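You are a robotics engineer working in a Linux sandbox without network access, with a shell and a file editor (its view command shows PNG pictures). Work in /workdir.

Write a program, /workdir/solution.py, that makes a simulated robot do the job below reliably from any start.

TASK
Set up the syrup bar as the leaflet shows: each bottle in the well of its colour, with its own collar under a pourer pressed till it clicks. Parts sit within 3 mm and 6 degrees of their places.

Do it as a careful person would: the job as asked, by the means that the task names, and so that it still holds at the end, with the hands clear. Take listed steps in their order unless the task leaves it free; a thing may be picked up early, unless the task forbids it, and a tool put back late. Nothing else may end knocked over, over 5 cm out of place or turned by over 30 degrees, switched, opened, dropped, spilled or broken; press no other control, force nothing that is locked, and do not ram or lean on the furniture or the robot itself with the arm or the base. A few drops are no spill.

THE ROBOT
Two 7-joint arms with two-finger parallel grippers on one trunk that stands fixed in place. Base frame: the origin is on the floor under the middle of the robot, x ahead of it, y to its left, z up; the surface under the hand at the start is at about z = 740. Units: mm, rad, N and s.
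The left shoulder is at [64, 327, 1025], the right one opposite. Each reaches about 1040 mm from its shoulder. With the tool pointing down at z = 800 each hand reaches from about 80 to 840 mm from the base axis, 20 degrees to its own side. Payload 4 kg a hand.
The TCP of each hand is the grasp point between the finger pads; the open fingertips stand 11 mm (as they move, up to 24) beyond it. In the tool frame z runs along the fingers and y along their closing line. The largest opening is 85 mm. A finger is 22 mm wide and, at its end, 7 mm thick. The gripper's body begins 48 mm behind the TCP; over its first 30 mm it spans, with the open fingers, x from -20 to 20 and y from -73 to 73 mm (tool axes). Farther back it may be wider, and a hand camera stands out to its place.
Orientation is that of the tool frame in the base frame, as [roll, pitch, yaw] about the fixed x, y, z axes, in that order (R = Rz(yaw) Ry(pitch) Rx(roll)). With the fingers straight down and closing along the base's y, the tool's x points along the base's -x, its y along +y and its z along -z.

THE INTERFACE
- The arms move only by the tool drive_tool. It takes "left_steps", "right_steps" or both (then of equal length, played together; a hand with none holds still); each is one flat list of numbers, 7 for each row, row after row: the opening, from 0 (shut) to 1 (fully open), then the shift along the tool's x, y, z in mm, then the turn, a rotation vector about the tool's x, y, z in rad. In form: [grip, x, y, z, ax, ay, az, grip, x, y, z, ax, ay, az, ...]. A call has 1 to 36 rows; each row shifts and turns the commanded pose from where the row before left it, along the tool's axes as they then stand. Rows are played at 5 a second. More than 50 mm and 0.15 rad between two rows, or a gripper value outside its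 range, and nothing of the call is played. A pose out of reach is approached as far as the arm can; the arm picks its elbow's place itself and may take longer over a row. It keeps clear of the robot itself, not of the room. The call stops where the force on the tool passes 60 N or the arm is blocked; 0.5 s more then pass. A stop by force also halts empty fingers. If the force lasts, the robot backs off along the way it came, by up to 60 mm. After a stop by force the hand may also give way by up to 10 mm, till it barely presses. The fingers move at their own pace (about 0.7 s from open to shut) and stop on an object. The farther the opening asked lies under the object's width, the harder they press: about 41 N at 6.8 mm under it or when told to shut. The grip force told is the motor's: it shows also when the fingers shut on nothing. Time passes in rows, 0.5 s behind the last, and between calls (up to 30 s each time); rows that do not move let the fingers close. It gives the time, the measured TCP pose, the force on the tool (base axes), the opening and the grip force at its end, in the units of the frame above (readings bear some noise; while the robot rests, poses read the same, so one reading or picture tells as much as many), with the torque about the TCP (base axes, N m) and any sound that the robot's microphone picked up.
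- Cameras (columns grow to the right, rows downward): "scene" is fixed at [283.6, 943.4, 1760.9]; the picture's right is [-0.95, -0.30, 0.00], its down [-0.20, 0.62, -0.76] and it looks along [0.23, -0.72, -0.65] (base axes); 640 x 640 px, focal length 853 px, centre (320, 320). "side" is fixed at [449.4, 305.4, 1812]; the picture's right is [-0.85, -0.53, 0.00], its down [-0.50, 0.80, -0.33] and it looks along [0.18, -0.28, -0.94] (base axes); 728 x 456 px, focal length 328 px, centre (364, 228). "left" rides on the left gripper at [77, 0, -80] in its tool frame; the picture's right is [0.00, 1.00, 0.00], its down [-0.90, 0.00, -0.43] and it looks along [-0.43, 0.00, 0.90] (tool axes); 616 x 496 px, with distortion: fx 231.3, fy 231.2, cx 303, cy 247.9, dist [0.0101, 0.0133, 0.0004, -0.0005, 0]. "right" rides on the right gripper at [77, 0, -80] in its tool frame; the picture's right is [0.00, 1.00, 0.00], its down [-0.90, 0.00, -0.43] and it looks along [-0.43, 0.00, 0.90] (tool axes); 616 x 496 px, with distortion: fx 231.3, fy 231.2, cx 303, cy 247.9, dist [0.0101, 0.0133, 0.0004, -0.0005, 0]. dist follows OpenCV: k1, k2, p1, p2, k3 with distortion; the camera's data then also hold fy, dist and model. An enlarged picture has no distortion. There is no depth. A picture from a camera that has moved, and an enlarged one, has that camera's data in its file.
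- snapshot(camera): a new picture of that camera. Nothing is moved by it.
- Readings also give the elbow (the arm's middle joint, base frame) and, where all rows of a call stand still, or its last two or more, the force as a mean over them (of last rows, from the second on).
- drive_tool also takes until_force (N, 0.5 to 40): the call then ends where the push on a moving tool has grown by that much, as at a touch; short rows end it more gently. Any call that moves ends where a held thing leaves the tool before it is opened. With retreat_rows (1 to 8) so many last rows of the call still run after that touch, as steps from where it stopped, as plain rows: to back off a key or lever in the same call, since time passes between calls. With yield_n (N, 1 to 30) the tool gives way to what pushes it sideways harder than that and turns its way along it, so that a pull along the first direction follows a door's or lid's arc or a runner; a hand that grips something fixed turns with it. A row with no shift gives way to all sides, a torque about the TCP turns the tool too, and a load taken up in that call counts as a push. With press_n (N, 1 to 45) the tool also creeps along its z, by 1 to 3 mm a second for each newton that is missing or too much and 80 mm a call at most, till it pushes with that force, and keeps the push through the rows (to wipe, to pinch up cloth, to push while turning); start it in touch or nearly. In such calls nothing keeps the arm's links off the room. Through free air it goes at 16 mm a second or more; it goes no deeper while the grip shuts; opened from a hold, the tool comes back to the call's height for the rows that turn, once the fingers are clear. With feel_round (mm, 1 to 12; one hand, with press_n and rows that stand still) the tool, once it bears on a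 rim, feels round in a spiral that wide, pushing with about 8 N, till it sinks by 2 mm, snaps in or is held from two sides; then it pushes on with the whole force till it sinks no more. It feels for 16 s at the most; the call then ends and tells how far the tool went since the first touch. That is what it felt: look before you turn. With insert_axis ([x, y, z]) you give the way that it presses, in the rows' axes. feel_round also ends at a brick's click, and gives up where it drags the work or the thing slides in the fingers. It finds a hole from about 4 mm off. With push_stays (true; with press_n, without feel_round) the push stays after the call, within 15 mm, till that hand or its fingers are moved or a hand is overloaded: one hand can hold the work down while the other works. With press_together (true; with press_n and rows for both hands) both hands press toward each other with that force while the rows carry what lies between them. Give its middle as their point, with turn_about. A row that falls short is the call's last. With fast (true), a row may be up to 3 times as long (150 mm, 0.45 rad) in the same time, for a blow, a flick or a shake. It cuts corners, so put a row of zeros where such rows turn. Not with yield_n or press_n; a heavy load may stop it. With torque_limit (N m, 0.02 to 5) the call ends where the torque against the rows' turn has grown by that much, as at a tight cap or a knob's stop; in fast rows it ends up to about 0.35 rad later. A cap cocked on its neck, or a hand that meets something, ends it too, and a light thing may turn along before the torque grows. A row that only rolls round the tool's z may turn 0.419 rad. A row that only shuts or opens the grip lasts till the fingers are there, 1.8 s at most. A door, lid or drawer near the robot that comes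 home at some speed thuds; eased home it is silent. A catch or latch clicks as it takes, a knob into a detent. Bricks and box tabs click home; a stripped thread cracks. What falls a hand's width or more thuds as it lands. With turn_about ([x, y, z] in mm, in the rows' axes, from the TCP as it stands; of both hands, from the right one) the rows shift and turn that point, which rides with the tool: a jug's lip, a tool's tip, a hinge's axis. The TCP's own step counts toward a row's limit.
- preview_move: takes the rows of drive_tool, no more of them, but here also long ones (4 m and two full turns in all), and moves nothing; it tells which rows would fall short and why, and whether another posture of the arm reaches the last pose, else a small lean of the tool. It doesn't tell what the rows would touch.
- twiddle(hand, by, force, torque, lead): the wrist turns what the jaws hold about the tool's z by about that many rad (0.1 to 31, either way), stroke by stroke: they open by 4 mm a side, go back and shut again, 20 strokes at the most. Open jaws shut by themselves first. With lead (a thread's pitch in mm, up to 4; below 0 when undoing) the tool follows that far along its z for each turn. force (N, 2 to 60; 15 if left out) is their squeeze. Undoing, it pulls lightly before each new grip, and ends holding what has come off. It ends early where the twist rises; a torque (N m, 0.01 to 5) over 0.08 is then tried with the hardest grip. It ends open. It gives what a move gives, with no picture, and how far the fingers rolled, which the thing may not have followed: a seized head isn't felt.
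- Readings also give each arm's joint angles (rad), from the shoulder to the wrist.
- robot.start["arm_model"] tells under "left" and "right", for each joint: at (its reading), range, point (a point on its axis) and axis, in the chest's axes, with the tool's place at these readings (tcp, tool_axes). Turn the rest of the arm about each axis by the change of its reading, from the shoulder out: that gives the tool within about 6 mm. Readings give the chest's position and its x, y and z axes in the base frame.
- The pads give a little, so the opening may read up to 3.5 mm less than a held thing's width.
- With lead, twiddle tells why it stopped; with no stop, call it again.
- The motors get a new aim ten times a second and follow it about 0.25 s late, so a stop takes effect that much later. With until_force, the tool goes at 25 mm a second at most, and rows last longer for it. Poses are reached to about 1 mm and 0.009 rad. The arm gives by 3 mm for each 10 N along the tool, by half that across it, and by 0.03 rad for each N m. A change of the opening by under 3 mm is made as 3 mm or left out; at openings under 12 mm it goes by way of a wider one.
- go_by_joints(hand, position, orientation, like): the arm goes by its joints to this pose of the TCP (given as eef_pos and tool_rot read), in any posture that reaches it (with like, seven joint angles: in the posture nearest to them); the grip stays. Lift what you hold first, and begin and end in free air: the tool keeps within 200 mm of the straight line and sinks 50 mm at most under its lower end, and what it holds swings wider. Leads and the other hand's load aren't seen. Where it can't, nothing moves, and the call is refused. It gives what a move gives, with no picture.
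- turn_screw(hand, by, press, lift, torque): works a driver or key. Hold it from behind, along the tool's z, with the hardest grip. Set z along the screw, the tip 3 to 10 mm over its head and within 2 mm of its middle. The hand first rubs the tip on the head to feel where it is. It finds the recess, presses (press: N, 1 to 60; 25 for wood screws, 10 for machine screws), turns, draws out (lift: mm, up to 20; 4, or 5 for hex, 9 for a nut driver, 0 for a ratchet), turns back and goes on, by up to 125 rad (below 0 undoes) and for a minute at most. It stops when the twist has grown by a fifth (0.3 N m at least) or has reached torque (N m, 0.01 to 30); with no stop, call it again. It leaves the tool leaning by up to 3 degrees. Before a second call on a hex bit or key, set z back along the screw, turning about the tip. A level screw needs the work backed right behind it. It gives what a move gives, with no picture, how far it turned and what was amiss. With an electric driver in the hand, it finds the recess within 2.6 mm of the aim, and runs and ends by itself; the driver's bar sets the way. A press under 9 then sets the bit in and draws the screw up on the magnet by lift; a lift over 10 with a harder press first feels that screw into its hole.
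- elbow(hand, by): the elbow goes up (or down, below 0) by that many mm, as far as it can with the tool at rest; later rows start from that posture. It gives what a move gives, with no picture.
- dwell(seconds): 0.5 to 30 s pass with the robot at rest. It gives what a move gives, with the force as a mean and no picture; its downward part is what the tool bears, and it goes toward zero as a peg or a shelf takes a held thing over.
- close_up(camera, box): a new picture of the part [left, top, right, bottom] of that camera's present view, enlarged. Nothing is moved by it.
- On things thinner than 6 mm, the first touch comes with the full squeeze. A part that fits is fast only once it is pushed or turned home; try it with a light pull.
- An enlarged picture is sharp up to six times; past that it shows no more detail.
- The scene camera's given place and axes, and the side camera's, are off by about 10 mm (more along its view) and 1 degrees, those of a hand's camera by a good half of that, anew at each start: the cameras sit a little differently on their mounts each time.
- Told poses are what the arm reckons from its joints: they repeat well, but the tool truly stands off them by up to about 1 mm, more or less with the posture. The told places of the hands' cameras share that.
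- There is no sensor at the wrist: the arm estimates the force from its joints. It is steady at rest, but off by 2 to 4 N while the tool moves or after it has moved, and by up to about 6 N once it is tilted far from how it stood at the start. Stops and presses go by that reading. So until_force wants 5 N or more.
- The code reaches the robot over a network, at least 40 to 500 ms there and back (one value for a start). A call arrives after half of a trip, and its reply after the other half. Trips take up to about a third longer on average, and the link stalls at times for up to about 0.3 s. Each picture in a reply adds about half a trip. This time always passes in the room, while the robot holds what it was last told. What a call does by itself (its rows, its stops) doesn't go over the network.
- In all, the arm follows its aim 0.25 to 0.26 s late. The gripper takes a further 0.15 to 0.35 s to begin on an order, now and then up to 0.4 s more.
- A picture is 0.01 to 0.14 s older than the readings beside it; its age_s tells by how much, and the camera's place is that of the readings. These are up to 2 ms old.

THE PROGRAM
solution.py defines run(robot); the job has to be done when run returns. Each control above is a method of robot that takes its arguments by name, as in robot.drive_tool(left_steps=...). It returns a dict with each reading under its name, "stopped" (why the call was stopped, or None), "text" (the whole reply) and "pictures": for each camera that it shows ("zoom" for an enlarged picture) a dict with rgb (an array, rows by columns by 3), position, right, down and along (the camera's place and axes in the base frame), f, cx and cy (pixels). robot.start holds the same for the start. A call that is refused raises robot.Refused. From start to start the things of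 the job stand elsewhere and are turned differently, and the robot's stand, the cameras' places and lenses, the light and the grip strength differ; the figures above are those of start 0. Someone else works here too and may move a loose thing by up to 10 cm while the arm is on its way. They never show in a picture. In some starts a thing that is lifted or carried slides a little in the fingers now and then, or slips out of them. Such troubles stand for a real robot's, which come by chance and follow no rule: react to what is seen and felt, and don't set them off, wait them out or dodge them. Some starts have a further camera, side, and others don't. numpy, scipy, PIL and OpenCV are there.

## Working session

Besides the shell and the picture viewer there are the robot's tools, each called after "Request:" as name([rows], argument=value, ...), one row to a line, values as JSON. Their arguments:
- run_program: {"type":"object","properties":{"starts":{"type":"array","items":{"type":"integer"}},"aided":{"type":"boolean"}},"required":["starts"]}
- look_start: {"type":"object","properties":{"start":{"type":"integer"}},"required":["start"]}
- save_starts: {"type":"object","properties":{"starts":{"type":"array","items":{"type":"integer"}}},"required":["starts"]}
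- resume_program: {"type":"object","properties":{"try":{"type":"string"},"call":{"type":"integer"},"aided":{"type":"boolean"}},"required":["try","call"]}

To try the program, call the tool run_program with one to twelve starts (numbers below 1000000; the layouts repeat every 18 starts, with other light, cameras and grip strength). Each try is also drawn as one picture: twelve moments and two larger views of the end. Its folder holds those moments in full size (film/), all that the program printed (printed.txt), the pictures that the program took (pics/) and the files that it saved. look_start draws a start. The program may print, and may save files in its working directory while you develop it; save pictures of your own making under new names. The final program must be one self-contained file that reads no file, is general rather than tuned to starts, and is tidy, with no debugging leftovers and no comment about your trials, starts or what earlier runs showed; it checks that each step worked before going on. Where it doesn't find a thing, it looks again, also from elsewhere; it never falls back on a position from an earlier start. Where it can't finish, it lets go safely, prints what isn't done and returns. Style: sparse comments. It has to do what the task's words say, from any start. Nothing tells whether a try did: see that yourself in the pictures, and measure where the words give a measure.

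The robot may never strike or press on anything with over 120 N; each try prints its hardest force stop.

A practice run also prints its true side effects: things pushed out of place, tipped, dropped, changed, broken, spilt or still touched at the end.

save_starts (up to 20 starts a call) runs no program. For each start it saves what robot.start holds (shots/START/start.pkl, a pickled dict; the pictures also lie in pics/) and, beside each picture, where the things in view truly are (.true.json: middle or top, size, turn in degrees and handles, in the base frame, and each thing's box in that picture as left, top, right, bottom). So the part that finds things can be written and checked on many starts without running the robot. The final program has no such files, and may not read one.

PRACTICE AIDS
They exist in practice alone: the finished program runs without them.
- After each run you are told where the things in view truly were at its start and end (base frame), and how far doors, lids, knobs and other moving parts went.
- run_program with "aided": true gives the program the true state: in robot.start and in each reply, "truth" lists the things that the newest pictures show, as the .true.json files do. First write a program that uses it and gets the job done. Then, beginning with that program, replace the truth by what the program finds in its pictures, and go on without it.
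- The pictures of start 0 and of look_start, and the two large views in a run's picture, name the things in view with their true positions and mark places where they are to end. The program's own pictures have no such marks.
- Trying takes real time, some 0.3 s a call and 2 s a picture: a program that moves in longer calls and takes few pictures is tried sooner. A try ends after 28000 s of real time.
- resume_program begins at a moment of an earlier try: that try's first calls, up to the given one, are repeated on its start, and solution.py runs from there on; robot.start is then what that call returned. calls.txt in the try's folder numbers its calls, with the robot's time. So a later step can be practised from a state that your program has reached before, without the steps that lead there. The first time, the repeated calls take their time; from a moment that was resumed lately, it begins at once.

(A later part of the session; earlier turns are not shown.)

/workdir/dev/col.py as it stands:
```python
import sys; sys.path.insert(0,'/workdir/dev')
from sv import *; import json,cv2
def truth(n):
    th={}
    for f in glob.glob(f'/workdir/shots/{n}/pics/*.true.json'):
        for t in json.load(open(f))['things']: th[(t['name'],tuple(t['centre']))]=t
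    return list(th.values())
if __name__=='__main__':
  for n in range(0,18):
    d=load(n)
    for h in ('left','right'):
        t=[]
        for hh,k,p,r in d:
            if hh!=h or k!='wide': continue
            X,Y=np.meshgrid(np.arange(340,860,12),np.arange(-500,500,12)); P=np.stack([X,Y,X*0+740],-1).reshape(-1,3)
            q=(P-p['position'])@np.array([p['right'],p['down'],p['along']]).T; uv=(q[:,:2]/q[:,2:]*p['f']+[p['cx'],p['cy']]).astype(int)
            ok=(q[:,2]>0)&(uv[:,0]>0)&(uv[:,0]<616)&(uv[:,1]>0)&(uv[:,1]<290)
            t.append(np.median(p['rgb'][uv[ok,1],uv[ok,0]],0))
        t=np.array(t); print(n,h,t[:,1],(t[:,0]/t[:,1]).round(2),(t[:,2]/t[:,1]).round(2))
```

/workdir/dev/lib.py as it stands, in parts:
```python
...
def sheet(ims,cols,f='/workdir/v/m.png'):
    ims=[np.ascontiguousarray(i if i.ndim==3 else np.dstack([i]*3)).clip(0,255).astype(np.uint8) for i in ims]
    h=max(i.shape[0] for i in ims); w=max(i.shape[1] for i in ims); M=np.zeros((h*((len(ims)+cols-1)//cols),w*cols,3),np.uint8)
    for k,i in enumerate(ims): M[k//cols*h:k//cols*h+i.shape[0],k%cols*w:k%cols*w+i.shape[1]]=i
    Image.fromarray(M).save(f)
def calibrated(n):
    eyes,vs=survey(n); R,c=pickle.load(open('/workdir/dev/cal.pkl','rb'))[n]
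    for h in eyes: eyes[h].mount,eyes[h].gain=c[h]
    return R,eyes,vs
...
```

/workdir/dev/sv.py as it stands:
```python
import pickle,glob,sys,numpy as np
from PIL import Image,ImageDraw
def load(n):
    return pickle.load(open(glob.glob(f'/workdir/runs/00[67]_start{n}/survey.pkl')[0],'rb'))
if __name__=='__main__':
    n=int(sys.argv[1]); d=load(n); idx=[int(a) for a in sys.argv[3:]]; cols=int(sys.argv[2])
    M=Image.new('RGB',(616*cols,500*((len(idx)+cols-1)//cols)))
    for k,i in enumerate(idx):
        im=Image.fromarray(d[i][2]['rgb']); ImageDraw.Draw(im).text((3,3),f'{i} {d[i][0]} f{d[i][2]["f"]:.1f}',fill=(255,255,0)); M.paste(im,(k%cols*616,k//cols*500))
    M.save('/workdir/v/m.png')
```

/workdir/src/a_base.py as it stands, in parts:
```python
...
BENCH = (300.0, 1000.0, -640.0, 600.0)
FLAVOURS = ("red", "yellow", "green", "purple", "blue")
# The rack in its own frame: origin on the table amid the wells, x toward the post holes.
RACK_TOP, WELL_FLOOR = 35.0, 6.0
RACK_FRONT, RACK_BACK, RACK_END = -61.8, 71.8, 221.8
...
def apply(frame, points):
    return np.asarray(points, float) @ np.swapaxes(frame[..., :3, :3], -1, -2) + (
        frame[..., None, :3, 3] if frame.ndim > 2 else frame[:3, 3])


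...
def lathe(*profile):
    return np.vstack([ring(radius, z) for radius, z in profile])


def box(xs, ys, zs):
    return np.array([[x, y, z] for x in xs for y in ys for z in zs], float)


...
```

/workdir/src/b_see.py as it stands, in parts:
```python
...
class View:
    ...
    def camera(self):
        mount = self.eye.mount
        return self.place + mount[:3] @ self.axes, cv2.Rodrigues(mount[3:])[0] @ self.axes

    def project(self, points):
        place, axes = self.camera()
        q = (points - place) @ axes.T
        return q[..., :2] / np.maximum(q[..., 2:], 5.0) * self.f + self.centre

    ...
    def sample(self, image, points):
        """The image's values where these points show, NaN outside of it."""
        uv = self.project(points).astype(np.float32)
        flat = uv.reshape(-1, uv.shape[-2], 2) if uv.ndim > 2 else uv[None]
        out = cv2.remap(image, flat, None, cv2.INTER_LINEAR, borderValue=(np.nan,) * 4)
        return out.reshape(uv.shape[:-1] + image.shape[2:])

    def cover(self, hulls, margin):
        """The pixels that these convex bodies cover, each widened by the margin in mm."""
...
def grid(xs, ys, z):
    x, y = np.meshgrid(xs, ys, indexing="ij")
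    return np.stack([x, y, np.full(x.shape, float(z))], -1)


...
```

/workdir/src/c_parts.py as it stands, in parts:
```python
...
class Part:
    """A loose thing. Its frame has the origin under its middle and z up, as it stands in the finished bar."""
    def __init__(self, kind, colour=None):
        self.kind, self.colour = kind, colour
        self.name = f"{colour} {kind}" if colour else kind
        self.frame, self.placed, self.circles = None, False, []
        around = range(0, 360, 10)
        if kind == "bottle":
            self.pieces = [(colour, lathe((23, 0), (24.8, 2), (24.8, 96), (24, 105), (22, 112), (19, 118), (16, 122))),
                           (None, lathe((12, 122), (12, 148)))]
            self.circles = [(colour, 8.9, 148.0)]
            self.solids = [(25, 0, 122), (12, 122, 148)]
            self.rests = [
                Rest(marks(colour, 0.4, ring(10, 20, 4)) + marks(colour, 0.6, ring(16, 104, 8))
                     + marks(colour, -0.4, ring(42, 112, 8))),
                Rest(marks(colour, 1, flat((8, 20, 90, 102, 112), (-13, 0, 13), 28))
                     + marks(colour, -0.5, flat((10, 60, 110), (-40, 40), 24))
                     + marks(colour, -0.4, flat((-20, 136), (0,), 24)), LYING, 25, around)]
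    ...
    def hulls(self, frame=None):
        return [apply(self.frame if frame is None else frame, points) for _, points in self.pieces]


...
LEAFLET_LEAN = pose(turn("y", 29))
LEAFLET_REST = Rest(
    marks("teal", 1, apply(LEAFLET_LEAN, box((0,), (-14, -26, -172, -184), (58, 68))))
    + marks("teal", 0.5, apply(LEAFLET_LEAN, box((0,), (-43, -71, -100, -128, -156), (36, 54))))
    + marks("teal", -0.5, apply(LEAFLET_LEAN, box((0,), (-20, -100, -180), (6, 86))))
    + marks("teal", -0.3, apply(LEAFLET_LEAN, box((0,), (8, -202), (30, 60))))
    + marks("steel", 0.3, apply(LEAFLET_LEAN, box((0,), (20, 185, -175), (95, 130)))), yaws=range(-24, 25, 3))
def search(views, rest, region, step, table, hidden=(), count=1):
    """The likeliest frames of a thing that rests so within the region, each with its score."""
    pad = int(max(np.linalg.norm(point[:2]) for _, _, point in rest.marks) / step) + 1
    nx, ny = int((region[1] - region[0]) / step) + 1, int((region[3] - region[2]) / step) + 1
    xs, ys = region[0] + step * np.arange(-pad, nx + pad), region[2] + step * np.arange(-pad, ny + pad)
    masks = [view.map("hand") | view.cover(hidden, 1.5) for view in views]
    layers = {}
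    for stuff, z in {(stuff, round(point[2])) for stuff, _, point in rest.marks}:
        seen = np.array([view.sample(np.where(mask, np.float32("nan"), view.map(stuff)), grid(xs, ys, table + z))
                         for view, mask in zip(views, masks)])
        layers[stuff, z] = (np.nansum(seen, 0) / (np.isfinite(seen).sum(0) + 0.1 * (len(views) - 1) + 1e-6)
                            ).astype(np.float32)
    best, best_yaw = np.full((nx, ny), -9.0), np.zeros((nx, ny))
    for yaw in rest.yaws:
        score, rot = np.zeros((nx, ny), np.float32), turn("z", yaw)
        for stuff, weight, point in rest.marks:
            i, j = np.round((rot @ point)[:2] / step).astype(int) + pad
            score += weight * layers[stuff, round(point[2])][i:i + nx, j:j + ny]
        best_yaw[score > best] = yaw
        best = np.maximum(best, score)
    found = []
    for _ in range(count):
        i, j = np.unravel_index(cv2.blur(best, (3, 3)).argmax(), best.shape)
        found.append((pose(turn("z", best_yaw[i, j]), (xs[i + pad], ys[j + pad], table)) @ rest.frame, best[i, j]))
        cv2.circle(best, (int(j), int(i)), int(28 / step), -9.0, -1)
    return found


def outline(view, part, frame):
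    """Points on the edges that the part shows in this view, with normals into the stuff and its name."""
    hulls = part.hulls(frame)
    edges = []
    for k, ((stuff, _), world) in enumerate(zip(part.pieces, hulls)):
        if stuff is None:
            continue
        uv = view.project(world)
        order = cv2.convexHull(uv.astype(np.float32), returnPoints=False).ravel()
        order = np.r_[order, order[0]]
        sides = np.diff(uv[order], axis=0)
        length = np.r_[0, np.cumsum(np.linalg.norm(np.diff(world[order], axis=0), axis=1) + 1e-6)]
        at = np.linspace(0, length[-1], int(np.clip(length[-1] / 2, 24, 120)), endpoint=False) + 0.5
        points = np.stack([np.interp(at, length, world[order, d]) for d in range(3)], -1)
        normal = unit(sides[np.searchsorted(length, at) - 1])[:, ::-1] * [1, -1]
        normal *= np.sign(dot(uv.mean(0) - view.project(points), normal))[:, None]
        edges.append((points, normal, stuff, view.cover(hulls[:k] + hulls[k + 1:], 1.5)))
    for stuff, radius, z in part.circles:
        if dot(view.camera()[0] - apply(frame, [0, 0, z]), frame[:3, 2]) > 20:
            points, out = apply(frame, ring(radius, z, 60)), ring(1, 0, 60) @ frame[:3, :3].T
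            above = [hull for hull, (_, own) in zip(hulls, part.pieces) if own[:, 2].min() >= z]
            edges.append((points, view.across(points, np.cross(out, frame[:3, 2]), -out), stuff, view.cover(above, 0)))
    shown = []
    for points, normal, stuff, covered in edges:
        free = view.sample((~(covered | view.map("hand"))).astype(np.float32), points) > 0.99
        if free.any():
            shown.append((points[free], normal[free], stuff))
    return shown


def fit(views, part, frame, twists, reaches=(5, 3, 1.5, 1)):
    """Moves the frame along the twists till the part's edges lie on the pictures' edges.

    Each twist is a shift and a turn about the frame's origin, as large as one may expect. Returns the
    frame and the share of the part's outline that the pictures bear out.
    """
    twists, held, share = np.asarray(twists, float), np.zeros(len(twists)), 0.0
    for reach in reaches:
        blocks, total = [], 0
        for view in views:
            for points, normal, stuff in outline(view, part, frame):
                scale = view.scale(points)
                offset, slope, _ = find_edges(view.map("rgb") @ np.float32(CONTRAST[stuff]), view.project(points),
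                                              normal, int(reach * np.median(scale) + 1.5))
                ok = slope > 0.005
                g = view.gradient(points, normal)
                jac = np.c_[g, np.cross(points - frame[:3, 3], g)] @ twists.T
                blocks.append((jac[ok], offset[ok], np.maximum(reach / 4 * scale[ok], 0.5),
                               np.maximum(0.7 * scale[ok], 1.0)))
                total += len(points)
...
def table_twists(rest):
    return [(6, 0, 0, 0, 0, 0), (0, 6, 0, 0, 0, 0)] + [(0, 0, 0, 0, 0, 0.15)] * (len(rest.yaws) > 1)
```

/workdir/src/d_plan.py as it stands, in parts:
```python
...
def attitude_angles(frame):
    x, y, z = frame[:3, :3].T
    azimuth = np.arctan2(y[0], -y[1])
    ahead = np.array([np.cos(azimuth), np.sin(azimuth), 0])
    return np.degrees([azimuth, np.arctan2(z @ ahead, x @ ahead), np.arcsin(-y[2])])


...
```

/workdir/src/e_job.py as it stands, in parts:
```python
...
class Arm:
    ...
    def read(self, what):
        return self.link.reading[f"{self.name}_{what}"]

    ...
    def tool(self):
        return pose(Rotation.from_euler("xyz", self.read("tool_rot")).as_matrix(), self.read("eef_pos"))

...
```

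View /workdir/v/m.png

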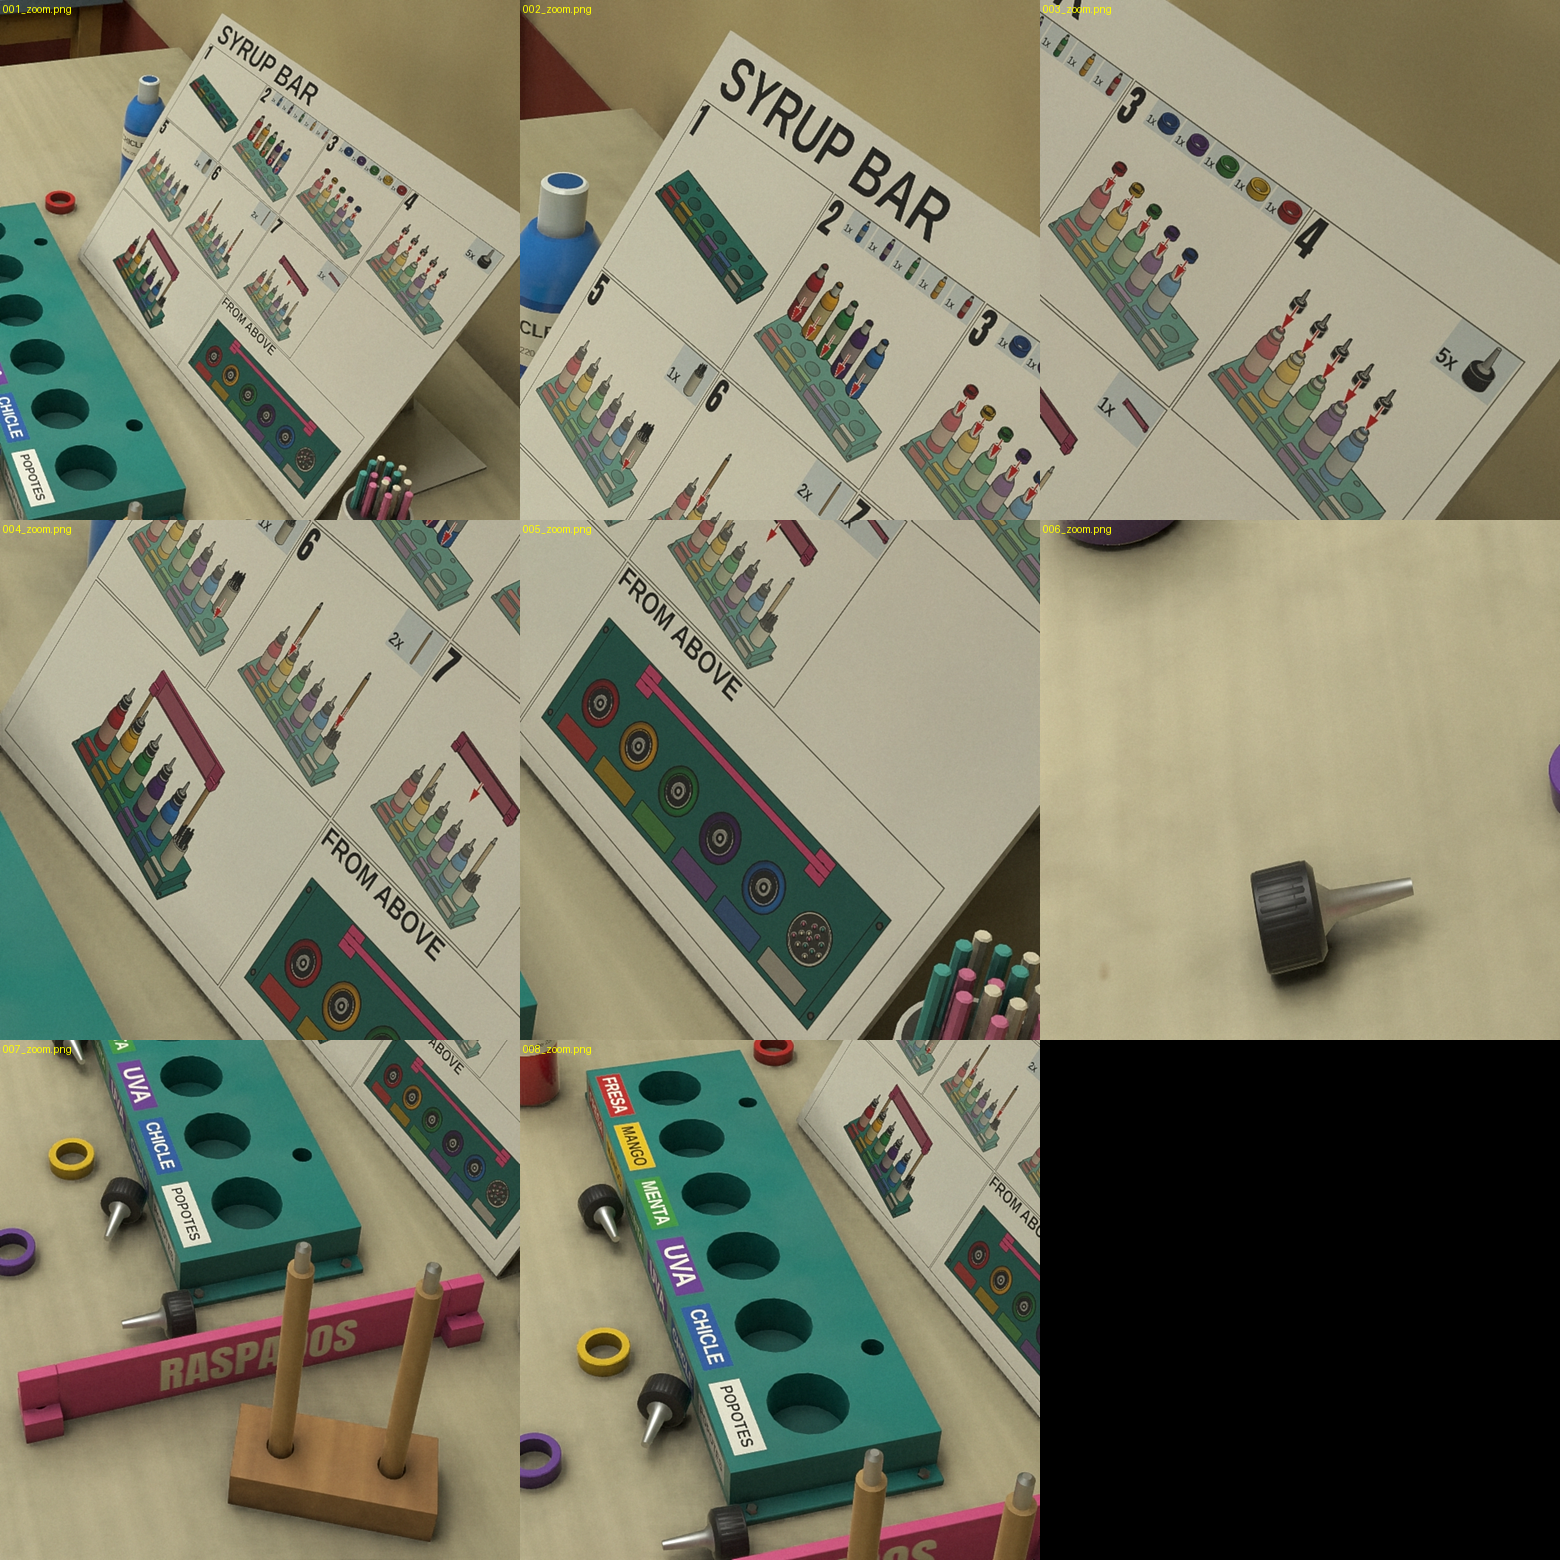

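```bash
cd /workdir/dev && cat > t4.py <<'E'
from lib import *
import collections
d=collections.defaultdict(list)
for n in range(18):
    for t in truth(n): d[t['name'].split()[-1]].append([*t['centre'],t['yaw'],t['tilt']])
for k,v in d.items():
    v=np.array(v); print(k,len(v),v.min(0),v.max(0))
for k in ('cup','post','sign'): print(k,[tuple(map(int,v[:2]))+((int(v[3]),) if k=='sign' else ()) for v in d[k]])
R,eyes,vs=calibrated(0)
for v in vs: print(v.tool[:3,3].round(),attitude_angles(v.tool).round(),round(v.f),v.size)
E
python3 t4.py; python3 t2.py $(seq 0 17) | sed 's/ [a-z]*[cp]o[lu] [0-9./]* q[0-9.]* e[0-9.]*;//g'
```

```text
bottle 90 [ 355. -146.  814. -174.    0.] [902. 500. 814. 178.   0.]
collar 90 [ 360. -364.  746. -180.    0.] [943. 499. 746. 180.   0.]
cup 18 [ 377. -467.  800. -174.    0.] [857.  51. 800. 123.   0.]
post 36 [ 507. -546.  844. -116.    0.] [ 768. -331.  844.  -56.    0.]
sign 18 [ 477. -590.  765. -178.    0.] [ 815. -118.  765.  179.    0.]
pourer 36 [ 358. -398.  756. -178.   90.] [891. 341. 756. 179.  90.]
cup [(382, -409), (541, -85), (418, -457), (857, -467), (812, -179), (424, -146), (377, 51), (820, -258), (798, -275), (548, -271), (778, -223), (714, -302), (531, -176), (467, -191), (784, -38), (832, -239), (404, -110), (455, -115)]
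post [(696, -419), (761, -429), (703, -364), (768, -375), (633, -462), (698, -449), (639, -518), (699, -546), (615, -449), (679, -468), (605, -363), (663, -331), (547, -461), (613, -463), (651, -428), (717, -430), (507, -427), (561, -390), (540, -484), (606, -485), (642, -527), (704, -505), (616, -420), (681, -407), (631, -398), (697, -393), (626, -451), (687, -477), (538, -421), (601, -441), (614, -484), (673, -454), (691, -477), (753, -457), (689, -394), (746, -360)]
sign [(595, -324, 179), (795, -148, -99), (782, -336, 16), (650, -445, 0), (724, -338, -176), (750, -256, -178), (684, -375, 3), (585, -521, -8), (657, -590, -178), (706, -403, 6), (522, -338, -32), (477, -326, -178), (815, -193, 78), (798, -310, 73), (774, -327, -90), (521, -366, 4), (612, -345, -7), (814, -118, 100)]
[ 420.  380. 1090.] [-0. 10.  0.] 240 [616 500]
[ 690.  421. 1060.] [10. 22. -0.] 240 [616 500]
[ 449.   50. 1059.] [-25.  12.   0.] 240 [616 500]
[ 721.   79. 1020.] [-20.  28.   0.] 240 [616 500]
[640.  60. 990.] [-100.   20.   -0.] 240 [616 500]
[640.  60. 990.] [-100.   20.   -0.] 511 [616 500]
[620.  10. 990.] [70.  8. -0.] 240 [616 500]
[620.  10. 990.] [70.  8. -0.] 508 [616 500]
[580.  10. 980.] [-10.  55.  -0.] 240 [616 500]
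[580.  10. 980.] [-10.  55.  -0.] 544 [616 500]
[ 420. -380. 1090.] [-0. 10. -0.] 240 [616 500]
[ 691. -419. 1060.] [-10.  22.   0.] 240 [616 500]
[ 450.  -90. 1060.] [25. 12. -0.] 240 [616 500]
[ 721. -179. 1020.] [20. 28.  0.] 240 [616 500]
[ 639. -161.  991.] [100.  20.   0.] 240 [616 500]
[ 639. -161.  991.] [100.  20.   0.] 513 [616 500]
[ 620. -110.  989.] [-70.   8.   0.] 240 [616 500]
[ 620. -110.  989.] [-70.   8.   0.] 505 [616 500]
[ 581. -110.  981.] [10. 55.  0.] 240 [616 500]
[ 581. -110.  981.] [10. 55.  0.] 547 [616 500]
0 rack [680. -52.] 0.85 leaf [896. -34.] -3 [np.float64(1.17), np.float64(0.57)]
    rbot 0.61/0.34 q0.56 e0.6; ybot 0.59/0.37 q0.55 e0.7; gbot 0.53/0.27 q0.56 e0.4; pbot 0.49/0.24 q0.38 e1.6; bbot 0.56/0.31 q0.39 e0.7; sig 0.66/0.33 q0.82 e0.5; cup 0.34/0.30 q0.18 e582.9!!!; pos 0.53/0.32 q0.26 e9.4!!!; pos 0.41/0.32 q0.10 e8.5!!!;  3.2
1 rack [680.  48.] 0.88 leaf [876.  54.] -3 [np.float64(1.3), np.float64(0.65)]
    rbot 0.59/0.42 q0.78 e0.1; ybot 0.53/0.29 q0.76 e1.1; gbot 0.59/0.32 q0.19 e5.9!!!; pbot 0.54/0.22 q0.40 e1.5; bbot 0.57/0.26 q0.54 e0.3; sig 0.68/0.40 q0.85 e0.3; cup 0.58/0.35 q0.88 e0.3; pos 0.54/0.39 q0.43 e0.0; pos 0.54/0.39 q0.41 e0.3;  2.7
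2 rack [680. -52.] 0.88 leaf [888. -14.] 0 [np.float64(1.3), np.float64(0.75)]
    rbot 0.64/0.43 q0.66 e1.0; ybot 0.62/0.31 q0.62 e0.5; gbot 0.55/0.36 q0.68 e0.7; pbot 0.58/0.27 q0.50 e1.1; bbot 0.61/0.31 q0.52 e0.5; sig 0.70/0.31 q0.83 e0.1; cup 0.41/0.34 q0.94 e0.9; pos 0.53/0.40 q0.60 e0.5; pos 0.43/0.40 q0.24 e18.6!!!;  2.7
3 rack [ 680. -148.] 0.87 leaf [ 812. -210.] 9 [np.float64(0.97), np.float64(0.67)]
    rbot 0.58/0.45 q0.64 e0.5; ybot 0.56/0.31 q0.71 e0.6; gbot 0.55/0.22 q0.57 e1.0; pbot 0.44/0.19 q0.25 e2.5!!!; bbot 0.66/0.30 q0.57 e1.2; sig 0.69/0.36 q0.86 e0.7; cup 0.64/0.22 q0.96 e0.7; pos 0.47/0.41 q0.52 e0.2; pos 0.46/0.41 q0.33 e0.5;  2.8
4 rack [680. -48.] 0.88 leaf [876. -54.] -3 [np.float64(1.26), np.float64(0.6)]
    rbot 0.58/0.34 q0.63 e0.4; ybot 0.55/0.32 q0.68 e0.7; gbot 0.56/0.28 q0.67 e0.3; pbot 0.58/0.24 q0.51 e1.4; bbot 0.62/0.32 q0.58 e0.8; sig 0.70/0.35 q0.85 e1.1; cup 0.45/0.30 q0.84 e0.6; pos 0.55/0.37 q0.45 e1.0; pos 0.41/0.37 q0.37 e0.1;  2.8
5 rack [680.  48.] 0.87 leaf [864. 162.] 0 [np.float64(1.23), np.float64(0.57)]
    rbot 0.49/0.43 q0.49 e0.4; ybot 0.43/0.27 q0.09 e18.5!!!; gbot 0.62/0.29 q0.48 e1.9; pbot 0.52/0.14 q0.31 e1.0; bbot 0.63/0.28 q0.55 e1.4; sig 0.67/0.33 q0.76 e0.8; cup 0.36/0.33 q0.87 e0.5; pos 0.56/0.42 q0.44 e0.5; pos 0.56/0.42 q0.34 e0.3;  2.7
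6 rack [680. -48.] 0.89 leaf [892. -14.] 0 [np.float64(1.39), np.float64(0.69)]
    rbot 0.61/0.34 q0.16 e11.6!!!; ybot 0.60/0.48 q0.16 e9.2!!!; gbot 0.49/0.28 q0.45 e1.0; pbot 0.53/0.19 q0.24 e3.4!!!; bbot 0.57/0.29 q0.57 e1.6; sig 0.69/0.32 q0.86 e0.6; cup 0.45/0.41 q0.92 e0.3; pos 0.55/0.37 q0.48 e0.7; pos 0.61/0.37 q0.47 e0.3;  2.7
7 rack [680. -48.] 0.89 leaf [868.   6.] 0 [np.float64(1.2), np.float64(0.64)]
    rbot 0.55/0.35 q0.62 e0.0; ybot 0.68/0.36 q0.46 e0.4; gbot 0.61/0.27 q0.39 e0.7; pbot 0.48/0.17 q0.31 e4.7!!!; bbot 0.60/0.33 q0.52 e0.9; sig 0.63/0.34 q0.87 e0.4; cup 0.41/0.33 q0.91 e0.4; pos 0.46/0.37 q0.43 e0.6; pos 0.40/0.37 q0.04 e16.1!!!;  2.8
8 rack [ 680. -100.] 0.84 leaf [ 884. -114.] 0 [np.float64(1.3), np.float64(0.64)]
    rbot 0.56/0.42 q0.47 e1.3; ybot 0.63/0.28 q0.16 e9.9!!!; gbot 0.67/0.24 q0.54 e0.7; pbot 0.54/0.21 q0.45 e0.8; bbot 0.55/0.26 q0.60 e1.1; sig 0.52/0.31 q0.88 e1.1; cup 0.64/0.38 q0.99 e1.1; pos 0.62/0.41 q0.48 e1.5; pos 0.54/0.41 q0.48 e1.8;  2.6
9 rack [ 680. -100.] 0.87 leaf [ 892. -162.] 0 [np.float64(1.21), np.float64(0.59)]
    rbot 0.55/0.42 q0.68 e0.3; ybot 0.67/0.29 q0.61 e1.0; gbot 0.58/0.29 q0.51 e0.3; pbot 0.48/0.19 q0.38 e1.3; bbot 0.47/0.28 q0.64 e1.1; sig 0.70/0.35 q0.90 e0.5; cup 0.50/0.42 q0.93 e0.3; pos 0.55/0.42 q0.62 e0.5; pos 0.53/0.42 q0.48 e0.6;  2.7
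10 rack [ 680. -100.] 0.87 leaf [ 900. -202.] 0 [np.float64(1.18), np.float64(0.4)]
    rbot 0.52/0.42 q0.57 e1.3; ybot 0.59/0.34 q0.52 e0.9; gbot 0.56/0.38 q0.48 e0.6; pbot 0.59/0.18 q0.38 e1.7; bbot 0.64/0.25 q0.63 e1.1; sig 0.74/0.34 q0.81 e0.7; cup 0.43/0.26 q0.71 e0.2; pos 0.54/0.44 q0.47 e1.1; pos 0.51/0.44 q0.41 e0.9;  2.8
11 rack [680.   0.] 0.88 leaf [848. -58.] 0 [np.float64(1.26), np.float64(0.58)]
    rbot 0.52/0.40 q0.75 e0.7; ybot 0.50/0.27 q0.75 e0.8; gbot 0.64/0.31 q0.66 e0.6; pbot 0.43/0.18 q0.27 e2.1!!!; bbot 0.61/0.28 q0.54 e0.6; sig 0.67/0.34 q0.80 e0.7; cup 0.39/0.29 q0.99 e1.1; pos 0.57/0.34 q0.58 e0.8; pos 0.40/0.34 q0.35 e0.3;  2.7
12 rack [680. -48.] 0.88 leaf [888. -34.] -3 [np.float64(1.28), np.float64(0.64)]
    rbot 0.55/0.34 q0.73 e0.3; ybot 0.54/0.35 q0.68 e0.3; gbot 0.62/0.31 q0.25 e9.4!!!; pbot 0.58/0.32 q0.56 e2.4!!!; bbot 0.63/0.32 q0.65 e1.3; sig 0.70/0.46 q0.82 e0.8; cup 0.46/0.34 q0.87 e0.2; pos 0.54/0.39 q0.49 e0.6; pos 0.42/0.39 q0.36 e0.0;  2.7
13 rack [680. -52.] 0.89 leaf [ 888. -110.] 3 [np.float64(1.28), np.float64(0.73)]
    rbot 0.60/0.34 q0.70 e0.5; ybot 0.52/0.29 q0.60 e0.4; gbot 0.62/0.26 q0.56 e0.9; pbot 0.58/0.19 q0.48 e2.0; bbot 0.56/0.27 q0.50 e0.9; sig 0.69/0.38 q0.79 e0.7; cup 0.69/0.49 q0.82 e0.8; pos 0.52/0.36 q0.49 e0.3; pos 0.44/0.36 q0.39 e0.5;  2.7
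14 rack [680. -48.] 0.88 leaf [856. -42.] 6 [np.float64(1.37), np.float64(0.76)]
    rbot 0.56/0.34 q0.79 e0.6; ybot 0.56/0.33 q0.73 e0.7; gbot 0.57/0.43 q0.64 e1.0; pbot 0.53/0.17 q0.40 e0.8; bbot 0.58/0.34 q0.56 e1.0; sig 0.67/0.43 q0.53 e0.9; cup 0.53/0.39 q0.83 e0.1; pos 0.59/0.37 q0.47 e0.9; pos 0.51/0.37 q0.50 e1.0;  2.8
15 rack [680. -52.] 0.88 leaf [880.  38.] -3 [np.float64(1.29), np.float64(0.69)]
    rbot 0.60/0.34 q0.75 e0.5; ybot 0.58/0.31 q0.49 e0.8; gbot 0.64/0.35 q0.75 e0.1; pbot 0.52/0.23 q0.38 e1.6; bbot 0.56/0.26 q0.55 e0.5; sig 0.67/0.33 q0.83 e0.7; cup 0.48/0.32 q0.98 e0.9; pos 0.62/0.36 q0.50 e0.6; pos 0.42/0.36 q0.17 e19.3!!!;  2.8
16 rack [680. -48.] 0.89 leaf [ 884. -138.] 3 [np.float64(1.25), np.float64(0.73)]
    rbot 0.64/0.34 q0.71 e0.5; ybot 0.56/0.33 q0.73 e0.6; gbot 0.63/0.48 q0.68 e0.8; pbot 0.63/0.21 q0.50 e1.6; bbot 0.47/0.33 q0.62 e1.6; sig 0.68/0.34 q0.88 e0.6; cup 0.44/0.36 q0.16 e506.5!!!; pos 0.50/0.39 q0.29 e21.5!!!; pos 0.53/0.39 q0.41 e0.5;  2.7
17 rack [680.   0.] 0.89 leaf [880. -90.] 0 [np.float64(1.28), np.float64(0.7)]
    rbot 0.62/0.24 q0.77 e0.1; ybot 0.64/0.31 q0.55 e0.8; gbot 0.49/0.26 q0.65 e0.6; pbot 0.51/0.30 q0.36 e2.2!!!; bbot 0.61/0.32 q0.44 e1.4; sig 0.74/0.39 q0.83 e0.2; cup 0.48/0.39 q0.94 e0.4; pos 0.58/0.36 q0.43 e1.2; pos 0.59/0.36 q0.40 e1.0;  2.8
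```

```bash
cd /workdir/dev && cat > t5.py <<'E'
from lib import *
ims=[]
for n in (0,4):
  R,eyes,vs=calibrated(n); tr=truth(n)
  for t in tr:
    if not t['name'].endswith('bottle'): continue
    c=np.array([*t['centre'][:2],740.])
    best=None
    for v in vs:
        if v.f>250: continue
        uv=v.project(c+np.array([[0,0,0],[0,0,148]]))
        if (uv>20).all() and (uv<[596,480]).all() and not v.map('hand')[int(uv[0,1]),int(uv[0,0])]:
            L=np.linalg.norm(uv[0]-uv[1])
            if best is None or L>best[0]: best=(L,v)
    v=best[1]; d=v.camera()[0]-c; a0=np.arctan2(d[1],d[0]); A=a0+np.radians(np.linspace(-80,80,100)); Z=np.arange(150,0,-.5)
    P=c+np.stack([25*np.cos(A)[None]+0*Z[:,None],25*np.sin(A)[None]+0*Z[:,None],Z[:,None]+0*A],-1)
    im=np.nan_to_num(v.sample(v.map('rgb'),P))*200
    for z in range(0,150,10): im[299-2*z,:8 if z%50 else 20]=[0,255,255]
    ims.append(cv2.resize(im,None,fx=1.5,fy=1.5))
sheet(ims,10)
E
python3 t5.py
```

```text
(no output)
```

View /workdir/v/m.png

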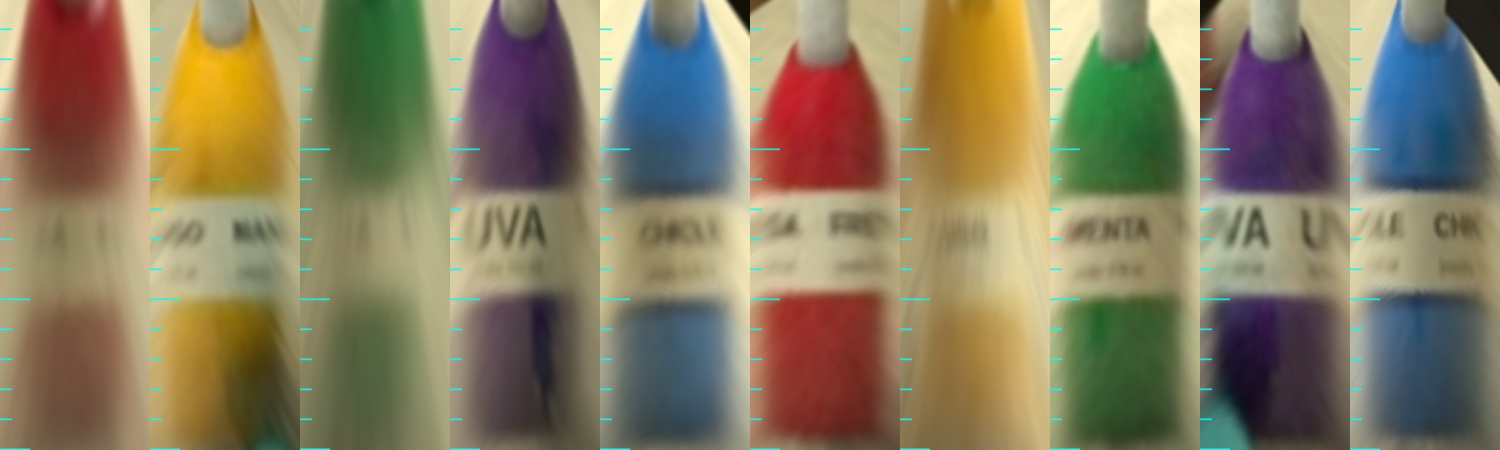

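```bash
cd /workdir && python3 - <<'E'
import re
p='src/c_parts.py'; s=open(p).read()
s=s.replace('''            self.pieces = [(colour, lathe((23, 0), (24.8, 2), (24.8, 96), (24, 105), (22, 112), (19, 118), (16, 122))),
                           (None, lathe((12, 122), (12, 148)))]''','''            self.pieces = [(colour, lathe((23, 0), (24.8, 2), (24.8, 52))), (None, lathe((23.5, 50), (23.5, 85))),
                           (colour, lathe((24.8, 85), (24.8, 96), (24, 105), (22, 112), (19, 118), (16, 122))),
                           (None, lathe((12, 122), (12, 148)))]''')
s=s.replace('''    masks = [view.map("hand") | view.cover(hidden, 1.5) for view in views]
    layers = {}
    for stuff, z in {(stuff, round(point[2])) for stuff, _, point in rest.marks}:
        seen = np.array([view.sample(np.where(mask, np.float32("nan"), view.map(stuff)), grid(xs, ys, table + z))
                         for view, mask in zip(views, masks)])
        layers[stuff, z] = (np.nansum(seen, 0) / (np.isfinite(seen).sum(0) + 0.1 * (len(views) - 1) + 1e-6)
                            ).astype(np.float32)
''','''    masks = [view.map("hand") | view.cover(hidden, 1.5) for view in views]
    weights = np.array([(view.f / np.linalg.norm(grid(xs, ys, table) - view.place, axis=-1)) ** 2 for view in views])
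    layers = {}
    for stuff, z in {(stuff, round(point[2])) for stuff, _, point in rest.marks}:
        seen = np.array([view.sample(np.where(mask, np.float32("nan"), view.map(stuff)), grid(xs, ys, table + z))
                         for view, mask in zip(views, masks)])
        total = (weights * np.isfinite(seen)).sum(0) + 0.01 * (len(views) - 1) + 1e-6
        layers[stuff, z] = (np.nansum(weights * seen, 0) / total).astype(np.float32)
''')
s=s.replace("def outline(view, part, frame):","def outline(view, part, frame, floor=0.0):")
s=s.replace('''        free = view.sample((~(covered | view.map("hand"))).astype(np.float32), points) > 0.99
''','''        free = view.sample((~(covered | view.map("hand"))).astype(np.float32), points) > 0.99
        free &= points[:, 2] > floor
''')
s=s.replace("def fit(views, part, frame, twists, reaches=(5, 3, 1.5, 1)):","def fit(views, part, frame, twists, reaches=(5, 3, 1.5, 1), floor=0.0):")
s=s.replace("in outline(view, part, frame):\n                scale","in outline(view, part, frame, floor):\n                scale")
s=s.replace("int(28 / step)","int(16 / step)")
s+='''

def sightings(views, part, rest, region, table, hidden, count, step=3.0):
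    """Frames that the part may have in this rest, each with how well the pictures bear it out, the best first."""
    found = []
    floor = table + BLOCK_TOP + 8 if part.kind == "post" and rest is part.rests[0] else 0.0
    for frame, score in search(views, rest, region, step, table, hidden, count):
        if score > 0.15:
            reaches = (9, 5, 3, 1.5, 1) if part.kind in ("bottle", "post", "cup") else (5, 3, 1.5, 1)
            frame, share = fit(views, part, frame, table_twists(rest), reaches, floor)
            found.append((np.sqrt(score * share), frame))
    found.sort(key=lambda sighting: -sighting[0])
    return [(quality, frame) for k, (quality, frame) in enumerate(found)
            if all(np.linalg.norm((frame - other)[:3, 3]) > 25 for _, other in found[:k])]
'''
open(p,'w').write(s)
p='src/a_base.py'; s=open(p).read()
s=s.replace("RACK_TOP, WELL_FLOOR = 35.0, 6.0","RACK_TOP, WELL_FLOOR, BLOCK_TOP = 35.0, 6.0, 30.0")
open(p,'w').write(s)
E
cat > dev/t2.py <<'E'
from lib import *
for n in map(int,sys.argv[1:]):
    t0=time.time(); R,eyes,vs=calibrated(n); T=R[2,3]; W=[v for v in vs if v.f<250]; W=W[:5]+W[6:11]; tr=truth(n)
    lf=search(W,LEAFLET_REST,(700,1050,-450,450),4,T,[apply(R,box((-62,72),(-237,237),(0,35)))],2)
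    L=lf[0][0]; hid=[apply(R,box((-62,72),(-237,237),(0,35))),apply(L@LEAFLET_LEAN,box((0,),(-215,215),(0,330)))]; parts=[]; line=''
    for kind,cols,cnt in(('bottle',FLAVOURS,1),('sign',[None],1),('cup',[None],1),('post',[None],2),('collar',FLAVOURS,1),('pourer',[None],5)):
        low=kind in('collar','pourer'); good=[]; bad=[]; es=[]; alt=[]
        for c in cols:
            p=Part(kind,c); h=hid+[x for q in parts if q.kind not in('collar','pourer') for x in q.hulls()] if low else []
            f=sightings(W,p,p.rests[0],BENCH,T,h,cnt+4); g=sightings(W,p,p.rests[1],BENCH,T,h,2) if len(p.rests)>1 else []
            bad+=[q for q,_ in f[cnt:]]; alt+=[q for q,_ in g]
            for q,G in f[:cnt]:
                p=Part(kind,c); p.frame=G; parts.append(p); good.append(q)
                mid=apply(G,[0,0,24 if kind=='pourer' else 0])[:2]
                tt=[t for t in tr if t['name'].endswith(kind) and (not c or t['name'].startswith(c))]
                e=min([mid-t['centre'][:2] for t in tt],key=np.linalg.norm) if tt else np.array([99,99])
                if kind=='pourer' and np.linalg.norm(e)>30: e=np.array([0,0])
                es.append(np.linalg.norm(e))
        line+=f"{kind[:3]} {min(good):.2f}/{max(bad+[0]):.2f}/{max(alt+[0]):.2f} e{max(es):.1f}{'!!!' if max(es)>3 else ''}; "
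    print(n,line,round(time.time()-t0,1),flush=True); pickle.dump((R,L,[(p.kind,p.colour,p.frame) for p in parts]),open(f'/workdir/dev/found{n}.pkl','wb'))
E
cd dev; (python3 t2.py $(seq 0 8) > /tmp/a.txt & python3 t2.py $(seq 9 17) > /tmp/b.txt; wait); cat /tmp/a.txt /tmp/b.txt
```

```text
0 bot 0.49/0.21/0.41 e1.4; sig 0.75/0.00/0.00 e0.5; cup 0.58/0.24/0.26 e0.9; pos 0.34/0.34/0.31 e17.4!!!; col 0.79/0.15/0.47 e1.0; pou 0.75/0.00/0.57 e0.7;  9.0
1 bot 0.51/0.29/0.30 e1.5; sig 0.85/0.20/0.00 e0.3; cup 0.73/0.31/0.42 e0.2; pos 0.63/0.39/0.35 e0.3; col 0.79/0.21/0.36 e0.8; pou 0.80/0.00/0.59 e0.9;  9.4
2 bot 0.66/0.20/0.37 e1.2; sig 0.82/0.00/0.00 e0.1; cup 0.70/0.28/0.46 e0.8; pos 0.47/0.35/0.25 e0.5; col 0.70/0.17/0.41 e0.9; pou 0.77/0.00/0.62 e1.0;  9.3
3 bot 0.44/0.30/0.32 e2.9; sig 0.84/0.32/0.00 e0.9; cup 0.89/0.17/0.29 e0.7; pos 0.54/0.39/0.20 e0.5; col 0.78/0.30/0.38 e1.2; pou 0.73/0.00/0.58 e1.3;  8.5
4 bot 0.55/0.22/0.42 e1.5; sig 0.83/0.00/0.00 e1.2; cup 0.64/0.28/0.30 e0.6; pos 0.53/0.33/0.22 e1.0; col 0.83/0.16/0.40 e0.6; pou 0.74/0.00/0.58 e0.7;  9.1
5 bot 0.47/0.27/0.28 e2.4; sig 0.75/0.00/0.00 e0.8; cup 0.62/0.21/0.40 e1.2; pos 0.62/0.33/0.27 e0.4; col 0.76/0.22/0.34 e1.1; pou 0.77/0.00/0.61 e1.4;  9.2
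6 bot 0.57/0.21/0.34 e2.2; sig 0.82/0.00/0.00 e0.6; cup 0.73/0.26/0.26 e0.2; pos 0.61/0.33/0.29 e0.7; col 0.78/0.21/0.41 e0.9; pou 0.62/0.00/0.58 e0.5;  9.2
7 bot 0.48/0.24/0.25 e2.2; sig 0.82/0.00/0.00 e0.4; cup 0.65/0.22/0.33 e0.4; pos 0.53/0.38/0.30 e10.2!!!; col 0.75/0.16/0.40 e0.9; pou 0.74/0.00/0.64 e1.0;  8.7
8 bot 0.52/0.27/0.37 e1.0; sig 0.74/0.00/0.00 e1.1; cup 0.81/0.27/0.27 e1.0; pos 0.63/0.43/0.30 e1.8; col 0.65/0.31/0.38 e1.6; pou 0.73/0.00/0.57 e0.6;  8.2
9 bot 0.50/0.28/0.39 e1.7; sig 0.83/0.00/0.00 e0.5; cup 0.71/0.32/0.36 e0.6; pos 0.62/0.42/0.17 e0.7; col 0.80/0.32/0.41 e0.5; pou 0.74/0.00/0.62 e0.3;  9.6
10 bot 0.51/0.28/0.36 e2.1; sig 0.80/0.00/0.00 e0.6; cup 0.58/0.27/0.27 e0.1; pos 0.63/0.41/0.10 e1.0; col 0.79/0.31/0.44 e1.5; pou 0.74/0.00/0.59 e1.2;  8.7
11 bot 0.45/0.16/0.37 e2.3; sig 0.77/0.00/0.00 e0.7; cup 0.65/0.26/0.26 e1.1; pos 0.58/0.34/0.34 e0.9; col 0.77/0.17/0.33 e0.5; pou 0.58/0.00/0.57 e1.1;  9.2
12 bot 0.58/0.23/0.30 e2.9; sig 0.83/0.25/0.00 e1.0; cup 0.67/0.33/0.25 e1.0; pos 0.58/0.34/0.33 e0.8; col 0.75/0.17/0.34 e0.9; pou 0.72/0.00/0.56 e0.8;  8.9
13 bot 0.55/0.19/0.34 e1.7; sig 0.80/0.20/0.00 e0.7; cup 0.85/0.29/0.00 e0.8; pos 0.59/0.38/0.35 e0.5; col 0.75/0.19/0.42 e0.9; pou 0.51/0.00/0.61 e1.1;  8.9
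14 bot 0.55/0.22/0.31 e2.0; sig 0.68/0.23/0.00 e0.8; cup 0.77/0.29/0.32 e0.4; pos 0.61/0.28/0.33 e1.0; col 0.75/0.22/0.40 e1.6; pou 0.81/0.00/0.56 e0.6;  8.6
15 bot 0.49/0.12/0.36 e1.6; sig 0.82/0.00/0.00 e0.8; cup 0.71/0.31/0.00 e0.7; pos 0.38/0.26/0.34 e11.4!!!; col 0.81/0.16/0.37 e0.9; pou 0.78/0.00/0.59 e1.1;  8.3
16 bot 0.69/0.20/0.38 e2.3; sig 0.81/0.00/0.00 e0.6; cup 0.60/0.29/0.00 e0.5; pos 0.60/0.31/0.25 e0.6; col 0.79/0.22/0.42 e0.6; pou 0.78/0.00/0.56 e0.6;  8.5
17 bot 0.48/0.22/0.43 e2.5; sig 0.83/0.21/0.00 e0.3; cup 0.71/0.31/0.36 e0.6; pos 0.66/0.32/0.31 e1.2; col 0.80/0.18/0.38 e0.7; pou 0.78/0.00/0.56 e1.0;  8.7
```

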